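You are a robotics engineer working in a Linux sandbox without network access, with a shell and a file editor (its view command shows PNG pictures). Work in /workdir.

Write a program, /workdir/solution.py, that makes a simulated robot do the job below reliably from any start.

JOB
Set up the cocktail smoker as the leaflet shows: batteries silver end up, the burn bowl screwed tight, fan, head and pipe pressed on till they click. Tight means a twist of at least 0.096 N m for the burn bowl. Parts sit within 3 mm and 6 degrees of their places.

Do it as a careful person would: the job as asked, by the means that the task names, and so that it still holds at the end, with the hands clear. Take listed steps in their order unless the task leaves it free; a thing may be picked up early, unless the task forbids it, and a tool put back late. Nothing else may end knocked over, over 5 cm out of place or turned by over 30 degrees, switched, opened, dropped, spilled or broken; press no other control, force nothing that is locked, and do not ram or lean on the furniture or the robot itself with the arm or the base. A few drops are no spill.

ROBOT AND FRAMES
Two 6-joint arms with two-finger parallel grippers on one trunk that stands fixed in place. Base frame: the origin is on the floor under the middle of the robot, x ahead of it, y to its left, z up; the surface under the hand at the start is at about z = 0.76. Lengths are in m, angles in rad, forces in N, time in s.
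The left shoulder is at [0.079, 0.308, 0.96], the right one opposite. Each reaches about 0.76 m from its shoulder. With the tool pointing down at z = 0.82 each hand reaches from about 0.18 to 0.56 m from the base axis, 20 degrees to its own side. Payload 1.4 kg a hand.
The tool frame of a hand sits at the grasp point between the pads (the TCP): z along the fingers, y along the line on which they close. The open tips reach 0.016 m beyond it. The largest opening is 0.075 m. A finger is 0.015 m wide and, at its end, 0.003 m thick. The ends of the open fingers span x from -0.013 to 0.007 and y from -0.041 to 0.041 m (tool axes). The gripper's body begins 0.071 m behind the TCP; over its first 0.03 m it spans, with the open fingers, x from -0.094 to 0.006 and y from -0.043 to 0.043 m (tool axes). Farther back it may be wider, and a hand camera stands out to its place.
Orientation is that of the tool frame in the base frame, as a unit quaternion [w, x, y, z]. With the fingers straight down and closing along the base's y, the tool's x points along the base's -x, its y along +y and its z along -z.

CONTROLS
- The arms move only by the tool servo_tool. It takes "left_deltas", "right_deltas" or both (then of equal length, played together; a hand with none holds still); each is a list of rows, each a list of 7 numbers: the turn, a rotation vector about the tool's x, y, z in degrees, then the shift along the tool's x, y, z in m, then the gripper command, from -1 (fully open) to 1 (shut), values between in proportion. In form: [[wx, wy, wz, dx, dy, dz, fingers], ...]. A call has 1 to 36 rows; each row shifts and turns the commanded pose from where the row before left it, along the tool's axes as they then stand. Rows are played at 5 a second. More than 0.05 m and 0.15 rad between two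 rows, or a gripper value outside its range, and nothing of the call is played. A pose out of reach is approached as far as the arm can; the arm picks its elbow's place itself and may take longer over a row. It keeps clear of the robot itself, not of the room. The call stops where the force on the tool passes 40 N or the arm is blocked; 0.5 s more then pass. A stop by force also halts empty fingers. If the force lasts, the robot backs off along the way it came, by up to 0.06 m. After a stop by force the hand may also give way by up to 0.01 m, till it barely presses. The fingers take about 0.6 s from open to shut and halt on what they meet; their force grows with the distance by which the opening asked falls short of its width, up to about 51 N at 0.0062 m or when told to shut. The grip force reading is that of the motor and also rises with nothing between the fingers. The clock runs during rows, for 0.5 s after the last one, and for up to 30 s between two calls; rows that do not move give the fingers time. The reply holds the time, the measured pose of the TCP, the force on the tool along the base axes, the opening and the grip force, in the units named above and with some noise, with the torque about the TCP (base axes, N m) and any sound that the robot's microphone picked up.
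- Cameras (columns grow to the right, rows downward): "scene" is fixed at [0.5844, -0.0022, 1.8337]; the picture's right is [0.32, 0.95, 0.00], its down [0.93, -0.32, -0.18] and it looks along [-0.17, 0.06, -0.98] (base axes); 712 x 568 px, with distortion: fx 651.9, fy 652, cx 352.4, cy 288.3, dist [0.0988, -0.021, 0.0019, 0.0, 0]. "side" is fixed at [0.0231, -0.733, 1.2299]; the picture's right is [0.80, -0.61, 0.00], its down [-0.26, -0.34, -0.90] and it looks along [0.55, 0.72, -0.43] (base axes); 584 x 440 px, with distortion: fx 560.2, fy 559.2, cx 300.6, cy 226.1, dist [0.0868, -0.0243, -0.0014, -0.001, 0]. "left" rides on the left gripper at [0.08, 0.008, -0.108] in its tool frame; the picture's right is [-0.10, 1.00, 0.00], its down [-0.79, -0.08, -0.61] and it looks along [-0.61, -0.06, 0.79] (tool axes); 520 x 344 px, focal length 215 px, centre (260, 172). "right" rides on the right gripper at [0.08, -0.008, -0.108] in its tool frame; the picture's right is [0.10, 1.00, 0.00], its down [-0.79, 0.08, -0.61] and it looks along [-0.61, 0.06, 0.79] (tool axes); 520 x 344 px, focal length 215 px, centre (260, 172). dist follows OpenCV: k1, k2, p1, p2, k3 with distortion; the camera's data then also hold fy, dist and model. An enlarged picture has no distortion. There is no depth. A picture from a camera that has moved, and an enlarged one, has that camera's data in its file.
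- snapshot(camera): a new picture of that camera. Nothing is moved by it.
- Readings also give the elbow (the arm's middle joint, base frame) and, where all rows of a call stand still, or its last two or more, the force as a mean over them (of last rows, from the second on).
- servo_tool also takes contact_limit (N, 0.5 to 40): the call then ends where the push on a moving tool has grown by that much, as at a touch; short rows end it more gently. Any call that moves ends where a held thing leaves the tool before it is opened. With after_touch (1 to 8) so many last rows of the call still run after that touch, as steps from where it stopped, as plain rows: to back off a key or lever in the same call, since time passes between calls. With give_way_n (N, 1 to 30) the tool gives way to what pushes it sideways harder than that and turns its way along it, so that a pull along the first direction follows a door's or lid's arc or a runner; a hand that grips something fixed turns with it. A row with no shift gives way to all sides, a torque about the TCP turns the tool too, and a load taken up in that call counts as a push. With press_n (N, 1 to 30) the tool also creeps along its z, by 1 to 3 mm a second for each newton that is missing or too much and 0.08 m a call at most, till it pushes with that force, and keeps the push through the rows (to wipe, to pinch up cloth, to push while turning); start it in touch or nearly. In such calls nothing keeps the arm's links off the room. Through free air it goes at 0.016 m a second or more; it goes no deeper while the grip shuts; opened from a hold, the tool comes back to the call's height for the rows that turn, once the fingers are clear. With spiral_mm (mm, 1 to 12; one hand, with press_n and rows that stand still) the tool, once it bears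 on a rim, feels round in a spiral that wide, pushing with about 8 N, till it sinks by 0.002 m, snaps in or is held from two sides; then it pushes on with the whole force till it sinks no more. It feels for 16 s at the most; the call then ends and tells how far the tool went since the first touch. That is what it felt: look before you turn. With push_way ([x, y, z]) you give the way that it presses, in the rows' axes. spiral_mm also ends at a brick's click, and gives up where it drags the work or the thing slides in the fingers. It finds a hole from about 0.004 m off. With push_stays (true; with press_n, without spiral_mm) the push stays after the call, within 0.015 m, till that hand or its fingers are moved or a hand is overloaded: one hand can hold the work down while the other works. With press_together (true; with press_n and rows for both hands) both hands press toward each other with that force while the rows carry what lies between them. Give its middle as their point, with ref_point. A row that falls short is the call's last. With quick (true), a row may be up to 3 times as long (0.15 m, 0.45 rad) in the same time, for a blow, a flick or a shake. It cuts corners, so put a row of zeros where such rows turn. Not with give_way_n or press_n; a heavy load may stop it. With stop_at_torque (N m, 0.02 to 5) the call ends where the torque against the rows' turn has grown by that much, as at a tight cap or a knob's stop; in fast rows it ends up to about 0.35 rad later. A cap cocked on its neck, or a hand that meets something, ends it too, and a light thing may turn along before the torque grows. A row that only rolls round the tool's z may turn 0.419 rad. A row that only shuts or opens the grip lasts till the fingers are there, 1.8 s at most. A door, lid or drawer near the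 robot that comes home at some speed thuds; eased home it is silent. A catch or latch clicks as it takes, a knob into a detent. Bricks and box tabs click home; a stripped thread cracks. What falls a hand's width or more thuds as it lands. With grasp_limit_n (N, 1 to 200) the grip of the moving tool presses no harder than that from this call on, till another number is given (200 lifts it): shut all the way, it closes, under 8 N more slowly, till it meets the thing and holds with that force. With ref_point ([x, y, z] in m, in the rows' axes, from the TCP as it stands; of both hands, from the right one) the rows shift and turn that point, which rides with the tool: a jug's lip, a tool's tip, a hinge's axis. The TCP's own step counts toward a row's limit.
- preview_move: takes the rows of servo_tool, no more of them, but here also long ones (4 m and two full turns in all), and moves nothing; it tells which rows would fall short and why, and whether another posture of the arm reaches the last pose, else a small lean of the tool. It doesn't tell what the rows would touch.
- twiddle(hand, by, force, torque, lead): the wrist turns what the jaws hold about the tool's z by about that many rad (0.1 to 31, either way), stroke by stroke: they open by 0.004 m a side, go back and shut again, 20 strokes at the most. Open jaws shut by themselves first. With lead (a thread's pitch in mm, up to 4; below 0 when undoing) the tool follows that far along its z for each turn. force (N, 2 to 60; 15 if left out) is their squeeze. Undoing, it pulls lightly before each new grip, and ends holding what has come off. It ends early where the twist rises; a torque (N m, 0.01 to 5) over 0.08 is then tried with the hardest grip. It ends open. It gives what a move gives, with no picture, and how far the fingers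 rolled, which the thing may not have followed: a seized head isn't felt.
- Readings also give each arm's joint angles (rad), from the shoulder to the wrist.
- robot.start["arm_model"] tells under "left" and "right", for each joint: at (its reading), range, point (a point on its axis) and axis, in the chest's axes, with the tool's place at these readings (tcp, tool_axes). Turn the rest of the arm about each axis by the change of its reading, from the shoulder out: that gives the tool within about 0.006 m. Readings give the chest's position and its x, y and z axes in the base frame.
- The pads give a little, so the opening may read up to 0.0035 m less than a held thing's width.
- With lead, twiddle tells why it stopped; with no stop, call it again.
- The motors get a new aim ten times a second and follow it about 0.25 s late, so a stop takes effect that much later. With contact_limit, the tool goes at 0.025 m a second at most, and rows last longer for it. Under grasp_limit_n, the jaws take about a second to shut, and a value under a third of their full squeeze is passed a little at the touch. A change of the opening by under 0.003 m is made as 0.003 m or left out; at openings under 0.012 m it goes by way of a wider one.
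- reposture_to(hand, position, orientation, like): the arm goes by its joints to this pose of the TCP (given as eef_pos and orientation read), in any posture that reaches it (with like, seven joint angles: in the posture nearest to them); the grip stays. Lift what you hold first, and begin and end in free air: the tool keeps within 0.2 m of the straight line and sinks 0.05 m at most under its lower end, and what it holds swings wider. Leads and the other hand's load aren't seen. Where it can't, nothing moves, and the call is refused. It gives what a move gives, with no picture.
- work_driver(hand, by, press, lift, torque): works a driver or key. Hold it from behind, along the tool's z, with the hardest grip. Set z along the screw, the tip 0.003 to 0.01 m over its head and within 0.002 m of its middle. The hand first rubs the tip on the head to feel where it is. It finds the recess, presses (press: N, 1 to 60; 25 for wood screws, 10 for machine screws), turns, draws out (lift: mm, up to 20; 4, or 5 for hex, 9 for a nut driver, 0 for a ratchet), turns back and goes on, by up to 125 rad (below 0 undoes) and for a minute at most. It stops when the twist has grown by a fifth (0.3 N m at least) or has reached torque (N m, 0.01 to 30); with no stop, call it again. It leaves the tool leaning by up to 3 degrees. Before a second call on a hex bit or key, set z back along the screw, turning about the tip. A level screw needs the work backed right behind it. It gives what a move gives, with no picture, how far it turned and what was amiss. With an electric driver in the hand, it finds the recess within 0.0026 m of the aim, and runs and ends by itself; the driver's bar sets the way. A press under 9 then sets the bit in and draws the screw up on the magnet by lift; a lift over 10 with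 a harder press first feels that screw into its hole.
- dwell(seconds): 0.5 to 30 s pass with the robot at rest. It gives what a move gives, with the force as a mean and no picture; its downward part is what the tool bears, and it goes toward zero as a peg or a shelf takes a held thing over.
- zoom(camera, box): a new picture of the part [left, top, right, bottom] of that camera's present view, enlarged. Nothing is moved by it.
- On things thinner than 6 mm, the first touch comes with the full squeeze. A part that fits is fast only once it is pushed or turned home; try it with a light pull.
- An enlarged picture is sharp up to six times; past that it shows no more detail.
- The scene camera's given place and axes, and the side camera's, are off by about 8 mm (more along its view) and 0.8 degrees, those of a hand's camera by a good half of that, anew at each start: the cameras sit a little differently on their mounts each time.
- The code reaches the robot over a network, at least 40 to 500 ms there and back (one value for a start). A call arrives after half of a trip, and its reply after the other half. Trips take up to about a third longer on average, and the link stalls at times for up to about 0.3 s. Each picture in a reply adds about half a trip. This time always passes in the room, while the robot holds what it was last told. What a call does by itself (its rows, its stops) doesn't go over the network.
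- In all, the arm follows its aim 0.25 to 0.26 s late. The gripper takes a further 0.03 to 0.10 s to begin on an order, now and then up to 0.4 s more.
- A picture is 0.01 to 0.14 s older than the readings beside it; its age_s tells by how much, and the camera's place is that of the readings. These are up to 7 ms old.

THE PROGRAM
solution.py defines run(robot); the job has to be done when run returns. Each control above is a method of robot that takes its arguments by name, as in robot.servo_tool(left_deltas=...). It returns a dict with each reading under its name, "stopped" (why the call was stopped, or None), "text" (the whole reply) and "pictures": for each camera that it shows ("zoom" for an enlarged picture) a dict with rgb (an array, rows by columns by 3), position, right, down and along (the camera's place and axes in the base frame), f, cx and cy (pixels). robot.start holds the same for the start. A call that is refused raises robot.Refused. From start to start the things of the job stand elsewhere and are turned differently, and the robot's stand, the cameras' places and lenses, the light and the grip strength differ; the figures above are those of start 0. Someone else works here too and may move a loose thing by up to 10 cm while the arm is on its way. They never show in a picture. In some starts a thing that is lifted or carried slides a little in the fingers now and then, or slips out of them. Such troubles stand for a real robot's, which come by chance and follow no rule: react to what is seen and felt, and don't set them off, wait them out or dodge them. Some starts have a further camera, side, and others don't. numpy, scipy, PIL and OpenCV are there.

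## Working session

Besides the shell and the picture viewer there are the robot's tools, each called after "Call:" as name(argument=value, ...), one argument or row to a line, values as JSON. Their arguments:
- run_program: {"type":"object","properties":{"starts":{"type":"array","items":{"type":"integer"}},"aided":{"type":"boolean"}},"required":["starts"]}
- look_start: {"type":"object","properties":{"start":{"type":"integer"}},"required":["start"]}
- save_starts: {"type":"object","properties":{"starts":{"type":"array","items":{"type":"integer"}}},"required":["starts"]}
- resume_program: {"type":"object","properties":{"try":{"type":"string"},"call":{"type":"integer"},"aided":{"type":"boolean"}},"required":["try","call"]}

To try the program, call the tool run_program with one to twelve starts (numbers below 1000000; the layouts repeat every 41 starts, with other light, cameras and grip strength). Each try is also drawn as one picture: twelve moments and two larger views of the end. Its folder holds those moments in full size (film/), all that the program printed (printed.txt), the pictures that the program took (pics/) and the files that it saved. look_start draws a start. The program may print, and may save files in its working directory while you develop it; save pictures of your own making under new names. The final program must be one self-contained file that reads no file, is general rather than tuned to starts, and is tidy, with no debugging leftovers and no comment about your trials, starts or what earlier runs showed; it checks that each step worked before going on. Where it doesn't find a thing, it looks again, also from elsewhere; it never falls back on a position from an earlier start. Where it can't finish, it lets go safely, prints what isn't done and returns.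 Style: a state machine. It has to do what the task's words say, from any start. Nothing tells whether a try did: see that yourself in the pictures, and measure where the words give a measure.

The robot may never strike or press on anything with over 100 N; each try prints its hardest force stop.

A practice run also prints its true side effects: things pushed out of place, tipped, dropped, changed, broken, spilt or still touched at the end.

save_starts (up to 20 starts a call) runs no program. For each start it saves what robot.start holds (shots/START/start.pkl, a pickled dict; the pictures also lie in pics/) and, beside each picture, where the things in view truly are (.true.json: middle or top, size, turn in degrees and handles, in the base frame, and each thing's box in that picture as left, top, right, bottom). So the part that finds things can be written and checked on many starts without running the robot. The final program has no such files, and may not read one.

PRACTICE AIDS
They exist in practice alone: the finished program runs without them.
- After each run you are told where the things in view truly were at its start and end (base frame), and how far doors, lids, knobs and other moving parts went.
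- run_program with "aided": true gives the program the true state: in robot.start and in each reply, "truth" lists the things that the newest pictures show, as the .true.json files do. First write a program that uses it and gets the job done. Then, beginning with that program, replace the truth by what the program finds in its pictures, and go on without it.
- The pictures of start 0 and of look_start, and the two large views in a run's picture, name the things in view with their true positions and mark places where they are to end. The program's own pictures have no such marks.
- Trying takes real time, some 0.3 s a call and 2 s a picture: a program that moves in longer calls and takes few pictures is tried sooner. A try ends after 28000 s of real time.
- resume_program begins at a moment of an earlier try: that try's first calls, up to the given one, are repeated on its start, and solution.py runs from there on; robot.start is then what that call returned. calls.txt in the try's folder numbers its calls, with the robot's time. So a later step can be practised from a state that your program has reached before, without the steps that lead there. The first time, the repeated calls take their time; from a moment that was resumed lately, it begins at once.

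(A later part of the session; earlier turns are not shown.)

```bash
cd /workdir && awk '$1>=664 && $1<=830' runs/035_start13/trace.txt | cut -c1-250
```

```text
664 grasp left 7 part [81.6 46.7 47.2 deg | -251.8 -25.2 -70.3 mm] lag [ -0. -25.  -8.   3.  11.  -4.] way [-1 -1 -1  1  1 -1] sag [  1. -11.  -7.   6.   7.  -2.] F [-0.1, -0.1, -1.8] M [-0.02, -0.04, 0.05] w 8.6
665 hand_over left 29 part [-1.4 32.1 60.0 deg | 36.2 -221.0 59.5 mm] lag [ 11.   4. -19.  -4.  15.  -6.] way [ 1  1 -1 -1  1  1] sag [  1. -11.  -7.   6.   7.  -2.] F [-0.9, -0.5, -1.0] M [0.02, 0.02, -0.05] w 8.6
666 hand_over right 28 part  lag [  4.   1.  23. -32.  -2.   6.] way [ 1  1  1 -1 -1 -1] sag [ -3.  -7.  10. -10.  -4.   4.] F [-0.7, -0.6, 0.1] M [-0.03, 0.04, 0.01] w 24.0
668 hand_over right 4 part  lag [  7.   6.  20. -30.  11.  16.] way [ 1  1  1 -1  1  1] sag [ -3.  -7.  10. -10.  -4.   4.] F [-0.3, -0.5, 1.1] M [-0.03, 0.02, 0.04] w 24.0
670 hand_over right 7 part  lag [  7.   3.  -1. -18.  10.  12.] way [ 1  1 -1 -1  1  1] sag [ -3.  -7.  10. -10.  -4.   4.] F [-2.1, -1.7, -0.1] M [-0.01, 0.0, 0.03] w 24.0
671 hand_over right 11 part  lag [  5.   7.  14. -22.   9.  11.] way [ 1  1  1 -1  1  1] sag [ -3.  -7.  10. -10.  -4.   4.] F [0.2, 0.6, 0.4] M [-0.04, 0.0, 0.03] w 24.0
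672 hand_over right 11 part  lag [  5.   6.  17. -25.   5.  10.] way [ 1  1  1 -1  1  1] sag [ -2.  -7.   9. -14.  -0.   5.] F [-0.1, -0.5, 1.2] M [-0.01, 0.03, 0.02] w 24.0
673 hand_over right 5 part  lag [ -0.   8.  -1. -17.  -3.   1.] way [-1  1 -1 -1 -1 -1] sag [ -1.  -7.   9. -16.  -1.   6.] F [-1.9, -1.2, -0.2] M [-0.01, 0.04, -0.04] w 24.0
674 hand_over right 3 part  lag [  2.   2.   2. -15.   4.   4.] way [-1  1 -1 -1 -1 -1] sag [ -1.  -7.   9. -16.  -1.   6.] F [-1.2, -1.0, 0.3] M [-0.01, -0.04, 0.01] w 8.9
675 hand_over left 3 part  lag [  5. -11.  -3.   2.   8.  -0.] way [0 0 0 0 0 0] sag [  1. -11.  -7.   6.   7.  -2.] F [0.2, -0.7, -0.5] M [-0.01, -0.06, 0.02] w 23.6
676 hand_over left 9 part  lag [  4. -16.  -6.   6.   7.  -5.] way [-1 -1 -1  1 -1 -1] sag [  1. -11.  -7.   6.   7.  -2.] F [-0.4, -0.6, -0.8] M [0.02, -0.03, 0.04] w 23.6
677 carry left 16 part  lag [  8. -15.   9.   4.  21.   1.] way [-1 -1  1  1  1 -1] sag [  1. -11.  -7.   6.   7.  -2.] F [0.5, -0.9, -1.5] M [0.0, -0.03, 0.01] w 74.2
678 carry right 22 part [-0.4 0.4 0.2 deg | -2.2 -1.1 38.9 mm] lag [  3. -24.  30. -33.  14.   6.] way [ 1 -1  1 -1  1  1] sag [ -1.  -7.   9. -16.  -1.   6.] F [2.5, 2.4, -0.3] M [-0.04, 0.04, -0.01] w 8.9
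687 align right 5 part [-1.0 -0.4 0.4 deg | -0.0 -3.2 17.8 mm] lag [  3.  -0.  21. -36.  16.   9.] way [ 1  1  1 -1  1  1] sag [ -1.  -7.   9. -16.  -1.   6.] F [0.3, -0.7, 0.4] M [-0.01, 0.02, 0.05] w 8.9
688 align right 11 part [-0.9 -0.1 0.0 deg | 0.7 -3.0 14.5 mm] lag [  4.   2.   3. -19.  13.   3.] way [ 1  1  1 -1  1  1] sag [ -1.  -7.   9. -16.  -1.   6.] F [-0.4, -1.6, -1.3] M [-0.02, 0.01, 0.02] w 8.9
689 align right 11 part [0.3 0.1 0.2 deg | -1.1 1.0 23.5 mm] lag [  4.   3.   4. -11.  12.   9.] way [ 1  1  1 -1  1  1] sag [ -1. -12.  -1. -15.   7.  -1.] F [-1.0, -1.5, -0.5] M [-0.03, 0.01, -0.01] w 8.9
690 align right 11 part [0.1 0.1 0.2 deg | -0.7 -0.1 24.6 mm] lag [  3.   5.   6. -17.  14.   9.] way [ 1  1  1 -1  1  1] sag [ -1. -12.  -2. -12.   7.   1.] F [0.2, 0.3, 0.6] M [0.02, 0.01, 0.04] w 8.9
691 align right 11 part [0.1 0.2 -0.0 deg | -1.2 -0.1 24.9 mm] lag [  2.   4.  13. -21.  12.   5.] way [ 1  1  1 -1  1  1] sag [ -1. -11.  -1. -12.   7.   2.] F [1.5, 0.4, 0.3] M [-0.02, -0.02, 0.05] w 8.9
692 align right 11 part [0.0 -0.1 0.3 deg | -0.4 -0.6 23.5 mm] lag [  2.   7.   6. -17.  15.  12.] way [ 1  1  1 -1  1  1] sag [ -2. -11.   2. -14.   7.   2.] F [-0.7, -1.2, 0.7] M [-0.04, 0.02, 0.03] w 8.9
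698 insert right 11 part [0.8 0.5 -0.1 deg | -1.2 1.8 13.5 mm] lag [  0.  22.  23.  -3. -11.  12.] way [ 1  1  1 -1  1  1] sag [ -2. -10.   1. -14.   8.   3.] F [-0.9, -2.7, 2.9] M [0.03, 0.07, 0.04] w 8.9
707 insert right 6 part [1.2 0.8 -0.4 deg | -1.9 3.5 27.0 mm] lag [  3. -27.   2. -10.   8.   4.] way [ 1 -1 -1  1  1  1] sag [ -2. -10.   1. -14.   8.   3.] F [1.3, -0.2, -1.4] M [0.04, -0.07, 0.03] w 8.9
713 align right 11 part [0.1 0.5 -0.1 deg | -0.6 -0.0 23.6 mm] lag [  3.  10.   1. -13.  16.   4.] way [ 1  1  1 -1  1  1] sag [ -2. -10.   1. -14.   8.   3.] F [1.3, 0.3, 0.3] M [-0.03, 0.0, 0.02] w 8.9
719 insert right 11 part [0.6 0.7 -0.4 deg | -1.6 2.3 13.0 mm] lag [  0.  22.  20.   3. -15.   9.] way [ 1  1  1 -1  1  1] sag [ -2.  -8.  -1. -12.   9.   2.] F [-0.6, 1.3, 3.9] M [0.04, 0.11, 0.04] w 8.9
728 insert right 6 part [0.9 0.6 -0.6 deg | -2.2 2.8 24.7 mm] lag [  1. -24.  -8.  -3.   8.   5.] way [ 1 -1 -1  1  1  1] sag [ -2.  -8.  -1. -12.   9.   2.] F [-0.2, 0.0, -1.4] M [0.04, 0.02, 0.05] w 8.9
734 align right 11 part [-0.0 -0.1 -0.1 deg | -0.9 -0.3 23.2 mm] lag [  2.  -0.  20. -27.  12.   5.] way [ 1  1  1 -1  1  1] sag [ -2.  -8.  -1. -12.   9.   2.] F [-0.4, -0.1, -0.8] M [-0.01, 0.03, 0.03] w 8.9
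735 align right 11 part [0.1 0.1 0.1 deg | -0.3 0.4 21.6 mm] lag [  4.   4.   5. -10.  16.   9.] way [ 1  1  1 -1  1  1] sag [ -2. -10.   3. -15.   8.   2.] F [0.8, 1.2, 0.2] M [-0.05, 0.04, 0.02] w 8.9
736 align right 11 part [0.1 -0.1 0.1 deg | 0.1 -0.2 21.2 mm] lag [ 3.  4.  2. -9. 14. 10.] way [ 1  1  1 -1  1  1] sag [ -2. -10.   1. -13.   9.   2.] F [0.7, 1.0, 0.4] M [-0.01, 0.02, 0.01] w 8.9
742 align right 11 part [0.1 -0.2 -0.1 deg | 0.5 0.2 23.2 mm] lag [  3.   1.  12. -18.  10.   9.] way [ 1  1  1 -1  1  1] sag [ -2. -10.  -0. -10.   9.   3.] F [0.7, -0.7, -0.2] M [-0.02, 0.04, 0.04] w 8.9
743 align right 11 part [-0.1 0.1 0.1 deg | -0.2 -0.5 22.2 mm] lag [  4.   4.   6. -13.  16.   9.] way [ 1  1  1 -1  1  1] sag [ -2. -11.   1. -12.   7.   4.] F [0.6, 1.2, 0.0] M [-0.01, 0.03, 0.05] w 8.9
749 insert right 10 part [0.5 0.4 -0.1 deg | -2.2 0.5 13.1 mm] lag [  1.  18.  24.  -1. -10.  10.] way [ 1  1  1 -1  1  1] sag [ -2. -11.   1. -11.   8.   4.] F [-2.4, -0.9, 1.5] M [0.05, 0.01, 0.04] w 8.9
758 insert right 5 part [0.8 0.7 -0.5 deg | -2.8 1.6 28.3 mm] lag [  3. -24.   1.  -9.   9.   2.] way [ 1 -1 -1  1  1  1] sag [ -2. -11.   1. -11.   8.   4.] F [0.3, -1.1, -2.2] M [-0.01, -0.01, 0.01] w 8.9
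764 align right 11 part [0.1 -0.2 -0.0 deg | 0.3 0.6 22.2 mm] lag [  1.   1.   9. -15.  10.   9.] way [ 1  1  1 -1  1  1] sag [ -2. -11.   1. -11.   8.   4.] F [-0.9, -1.9, -1.0] M [-0.01, 0.05, 0.04] w 8.9
770 insert right 11 part [0.8 0.5 -0.5 deg | -1.7 2.4 13.7 mm] lag [ -1.  19.  20.   7. -19.  11.] way [ 1  1  1 -1  1  1] sag [ -2. -11.   1. -11.   7.   4.] F [0.2, 0.0, 3.1] M [-0.03, 0.05, 0.01] w 8.9
779 insert right 5 part [0.8 0.6 -0.7 deg | -1.7 2.1 26.3 mm] lag [  2. -25.  -3. -11.  11.   5.] way [ 1 -1 -1  1  1  1] sag [ -2. -11.   1. -11.   7.   4.] F [0.6, -0.1, -1.0] M [0.0, -0.01, 0.02] w 8.9
785 align right 11 part [-0.1 0.0 -0.1 deg | -1.5 0.0 23.1 mm] lag [  3.  -1.  18. -23.  13.   7.] way [ 1  1  1 -1  1  1] sag [ -2. -11.   1. -11.   7.   4.] F [1.0, -0.6, 0.3] M [-0.02, 0.05, 0.02] w 8.9
791 align right 11 part [0.2 0.0 0.1 deg | -1.7 -0.2 23.1 mm] lag [  1.   3.   9. -14.  11.  10.] way [ 1  1  1 -1  1  1] sag [ -2. -13.   4. -13.   7.   4.] F [0.4, -0.9, 0.3] M [-0.02, 0.04, 0.07] w 8.9
797 insert right 10 part [0.4 0.5 -0.2 deg | -2.6 0.9 13.5 mm] lag [  1.  21.  22.   1. -11.  13.] way [ 1  1  1 -1  1  1] sag [ -3. -12.   4. -12.   7.   4.] F [1.2, 1.5, 3.7] M [0.04, 0.12, 0.06] w 8.9
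806 insert right 6 part [0.6 0.7 -0.5 deg | -2.3 1.2 27.1 mm] lag [  2. -25.  -0. -11.   7.   2.] way [ 1 -1 -1  1  1  1] sag [ -3. -12.   4. -12.   7.   4.] F [0.8, -0.5, -1.3] M [0.04, -0.06, 0.0] w 8.9
812 align right 11 part [-0.0 0.1 -0.1 deg | 1.3 -0.1 22.7 mm] lag [  4.   2.  11. -17.  14.   7.] way [ 1  1  1 -1  1  1] sag [ -3. -12.   4. -12.   7.   4.] F [0.2, -0.3, -0.6] M [-0.03, 0.03, 0.06] w 8.9
818 align right 11 part [-0.1 0.0 -0.2 deg | 2.1 0.0 22.6 mm] lag [  5.   1.  14. -22.  13.   5.] way [ 1  1  1 -1  1  1] sag [ -2. -12.   4. -13.   7.   4.] F [-1.4, -2.0, -0.5] M [0.01, 0.0, 0.03] w 8.9
819 align right 11 part [0.1 0.1 0.1 deg | 0.4 -0.9 23.5 mm] lag [  2.   4.  11. -18.  12.   7.] way [ 1  1  1 -1  1  1] sag [ -2. -12.   5. -14.   7.   3.] F [1.4, -0.5, 0.9] M [-0.02, 0.03, 0.05] w 8.9
825 insert right 11 part [0.6 0.9 -0.3 deg | -2.4 0.4 12.9 mm] lag [ -1.  18.  26.   1. -15.   7.] way [ 1  1  1 -1  1  1] sag [ -2. -12.   5. -14.   7.   3.] F [-1.0, -1.9, 2.3] M [0.08, 0.06, 0.04] w 8.9
```

```bash
cd /workdir && cat tmp/v.py; python tmp/v.py 035_start13 'pipe insert' '[0,2,5]' 2 900; grep -n "LEG_X\|SOCKET_X\|BAR_Z\|RING_X" src/things.py | head -20
```

```text
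exec(open('/workdir/tools/env.py').read())
run,pat=sys.argv[1:3];sel=eval(sys.argv[3]) if len(sys.argv)>3 else slice(None)
es=[e for e in load(run) if pat in e['tag']]
es=[es[i] for i in sel] if isinstance(sel,(list,tuple)) else es[sel]
show(es,cols=int(sys.argv[4]) if len(sys.argv)>4 else 3,size=int(sys.argv[5]) if len(sys.argv)>5 else 440)
5:UNIT_X, UNIT_TOP, RING_X, DECK, MOTOR_X, MOTOR_TOP = 82, 73.7, -62, 18.6, 94, 80.5
6:CELL_X, CELL_Y, SOCKET_X, STUD_X, LID = 62.6, 10.2, -24.5, 18, 29.3
7:RACK_TOP, LEG_X, BAR_Z, SHORT_LEG = 14, 61, 78, 34
17:        s.rim(circle(r, count), (RING_X, 0, DECK), (out, 90), "both", GREY)
18:        s.rim(circle(r, count), (RING_X, 0, 25.1), (out, 90), "outline", GREY, 3.5)
102:    s.boss(SOCKET_X, 9, LID, 44.8, WARM)
127:    bend = np.c_[LEG_X - 20 + 20 * np.cos(a), 0 * a, BAR_Z - 20 + 20 * np.sin(a)]
128:    s.tube(np.vstack([[LEG_X, 0, 0], bend, bend[::-1] * [-1, 1, 1], [-LEG_X, 0, SHORT_LEG]]), 4.95, 80, WARM)
129:    for x, z in ((LEG_X, 0), (-LEG_X, SHORT_LEG)):
```

View /workdir/tmp/a.png

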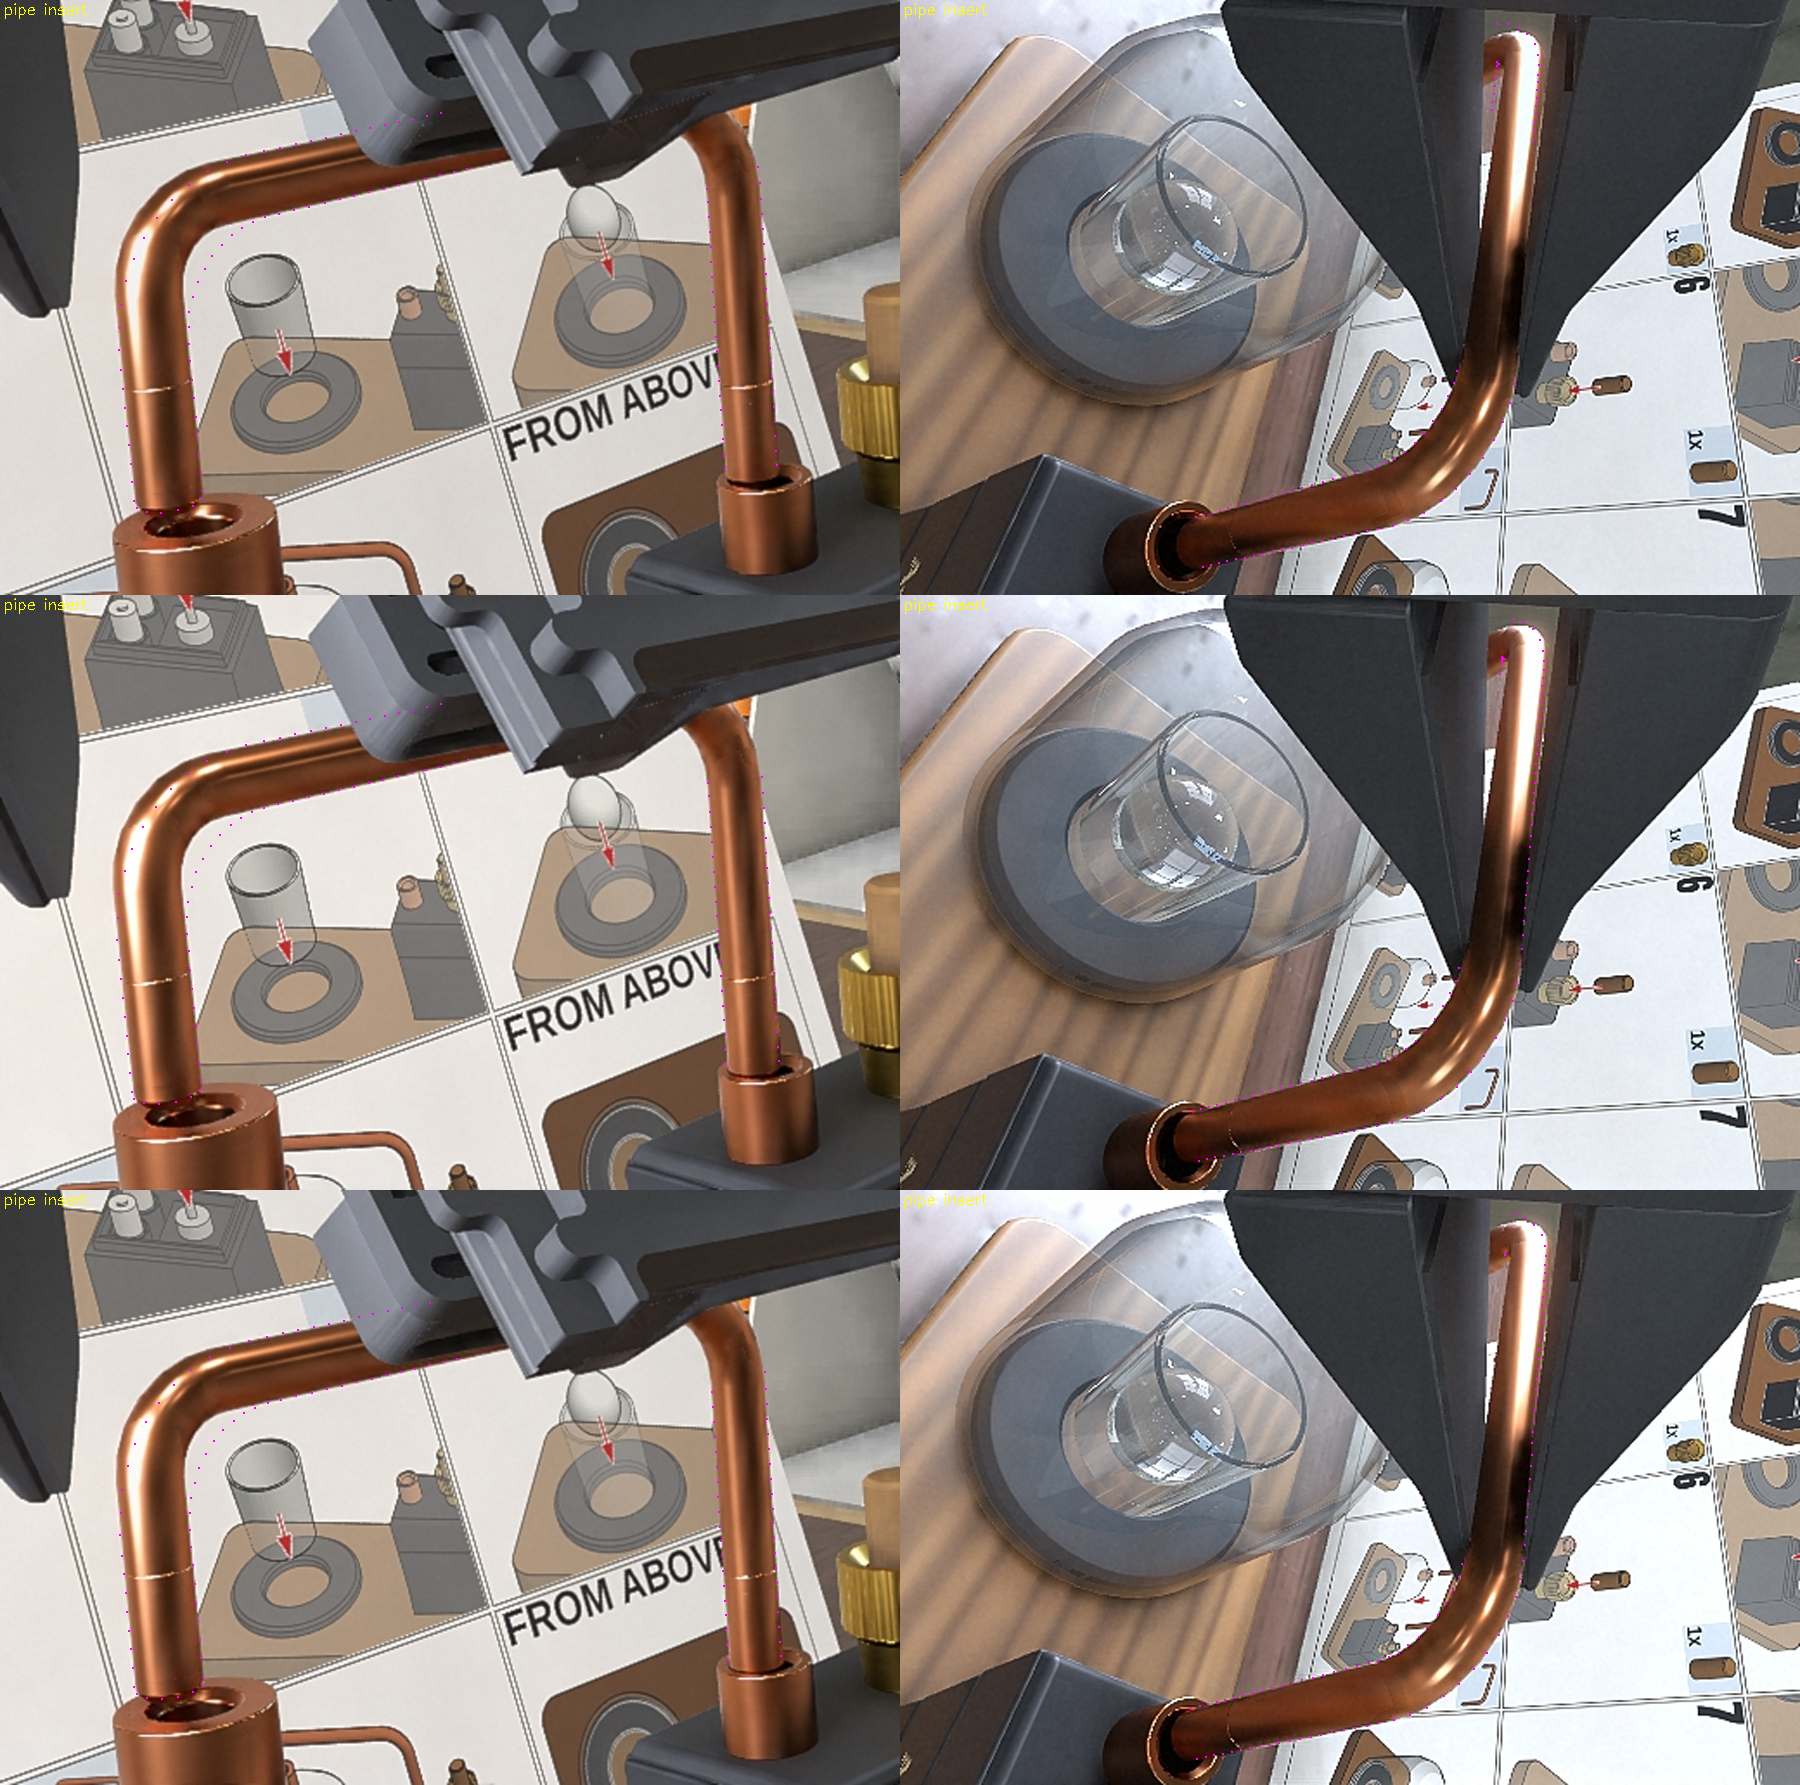

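```bash
cd /workdir && cat tools/env.py; sed -n 108,135p src/things.py; python tmp/v.py 035_start13 'pipe align' '[1,3,6]' 2 900
```

```text
import pickle,time,os,sys,json
for f in open('/workdir/src/ORDER').read().split():
    exec(compile(open('/workdir/src/'+f+'.py').read(),f+'.py','exec'))
sys.path.insert(0,'/workdir/tools')
from mont import mont
np.set_printoptions(precision=2,suppress=True,linewidth=200)
def draw(view,items,crop=None,size=None,pad=25):
    """items: (shape,T,colour)"""
    trs=[(view.trace(s,T),c) for s,T,c in items]
    im=np.uint8(np.clip(view.rgb,0,255));o=np.zeros(2);k=1
    if crop is not None:
        px=np.vstack([trs[i][0].pixels for i in crop])
        if len(px):
            c=(px.min(0)+px.max(0))/2;r=(px.max(0)-px.min(0)).max()/2+pad
            o=np.maximum(c-r,0).astype(int);e=(c+r).astype(int);im=im[o[1]:e[1],o[0]:e[0]]
    if size:
        k=size/max(im.shape[:2]);im=cv2.resize(im,None,fx=k,fy=k,interpolation=cv2.INTER_CUBIC if k>1 else cv2.INTER_AREA)
    im=np.ascontiguousarray(im)
    for t,c in trs:
        for p in t.pixels:
            q=np.round((p-o+.5)*k-.5).astype(int)
            if 0<=q[0]<im.shape[1]-1 and 0<=q[1]<im.shape[0]-1: im[q[1]:q[1]+2,q[0]:q[0]+2]=c
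    return im
NAMES={'oak pellet':'pellet','rocks glass':'glass','ice ball':'ice','smoke dome':'dome','fan wheel':'fan','smoker head':'head','burn bowl':'bowl','smoke pipe':'pipe','ice mould':'mould','smoker board':'board','leaflet':'leaflet'}
def true_poses(truth):
    out={};nb=0
    for t in truth:
        n=NAMES.get(t['name'])
        if t['name']=='battery': n=('first battery','second battery')[nb];nb+=1
        if t['name']=='parts holder': n='rack' if t['size'][2]<.04 else 'stand'
        if n is None or 'centre' not in t: continue
        out[n]=pose(rz(np.radians(t['yaw']+(180 if n=='stand' else 0))),[*t['centre'][:2],t['foot_top_z'][0]])
    if 'rack' not in out and 'pellet' in out: out['rack']=out['pellet']@shift(-52,0,-14)
    if 'stand' not in out and 'pipe' in out: out['stand']=out['pipe']@shift(0,0,-14)
    return out
def load(run):
    out=pickle.load(open(f'/workdir/runs/{run}/views.pkl','rb'))
    for e in out:
        vs=[]
        for p in e['views']:
            v=View(p,p['camera']);v.blockers=[(SHAPES[n] if n in SHAPES else hand_shape(n),T) for n,T in p['blockers']];vs.append(v)
        e['views']=vs
    return out
def show(entries,out='tmp/a.png',cols=3,size=520,pick=None):
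    ims=[]
    for e in entries:
        for k,v in enumerate(e['views']):
            if pick is None or k in pick:
                im=draw(v,[(SHAPES[n] if n in SHAPES else finger_shape(n),T,c) for (n,T),c in zip(e['fits'],[(255,0,255),(0,255,0),(0,255,255)])],None,size)
                im=np.ascontiguousarray(im[::-1,::-1]);cv2.putText(im,e['tag'],(3,14),0,.5,(255,255,0),1);ims.append(im)
    mont(ims,out,cols)
def per_edge(pairs,shape,label=''):
    """pairs: (view,T)"""
    import copy
    for k,e in enumerate(shape.edges):
        s=copy.copy(shape);s.edges=[e];sup=[];off=[];sup0=[]
        for v,T in pairs:
            b=v.blockers;v.blockers=[x for x in b if x[0] is not shape];t=v.trace(s,T);v.blockers=b
            if not len(t.pixels): continue
            o,w=v.edges_near(t,5);l=np.minimum(w*2,1)*np.exp(-.5*(o/1.2)**2);sup+=list(l.max(1))
            j=(w*np.exp(-.5*(o/3)**2)).argmax(1);i=np.arange(len(j));ok=w[i,j]>.2;off+=list((o[i,j]/t.scale*1e3)[ok])
            o,w=v.edges_near(t._replace(tints=t.tints*0),5);sup0+=list((np.minimum(w*2,1)*np.exp(-.5*(o/1.2)**2)).max(1))
        p=e[0](np.array([100,-200,200.]))[0]
        if sup: print(label,k,'z %.1f..%.1f x %.0f..%.0f'%(p[:,2].min(),p[:,2].max(),p[:,0].min(),p[:,0].max()),e[1],'n',len(sup),'sup %.2f plain %.2f'%(np.mean(sup),np.mean(sup0)),'off',np.percentile(off,[25,50,75]) if off else '')


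def bowl_shape():
    s = Shape()
    s.lathe(0, 13.45, np.linspace(13, 25, 12), GOLD)
    s.lathe(0, np.linspace(10.1, 11.2, 6), np.linspace(1, 10.5, 6), GOLD)
    s.rim(circle(13.45, 36), (0, 0, 26.1), (0, 90), "outline", GOLD)
    s.rim(circle(13.45, 18), (0, 0, 26.1), (0, 90), "both")
    s.rim(circle(13.45, 36), (0, 0, 11.8), (0, -90), "outline")
    s.rim(circle(10.05, 28), (0, 0, 0), (0, -90), "outline", GOLD)
    s.rim(circle(11.1, 32), (0, 0, 26.1), (135, 90), "any")
    s.prism(circle(13.45, 18)[0], (0, 0), 11.8, 26.1)
    s.prism(circle(10, 14)[0], (0, 0), 0, 11.8)
    return s


def pipe_shape():
    s = Shape()
    a = np.linspace(0, np.pi / 2, 7)
    bend = np.c_[LEG_X - 20 + 20 * np.cos(a), 0 * a, BAR_Z - 20 + 20 * np.sin(a)]
    s.tube(np.vstack([[LEG_X, 0, 0], bend, bend[::-1] * [-1, 1, 1], [-LEG_X, 0, SHORT_LEG]]), 4.95, 80, WARM)
    for x, z in ((LEG_X, 0), (-LEG_X, SHORT_LEG)):
        s.rim(circle(4.95, 12), (x, 0, z), (0, -90), "outline", WARM, 0.5)
    return s


def glass_shape():
    s = Shape()
```

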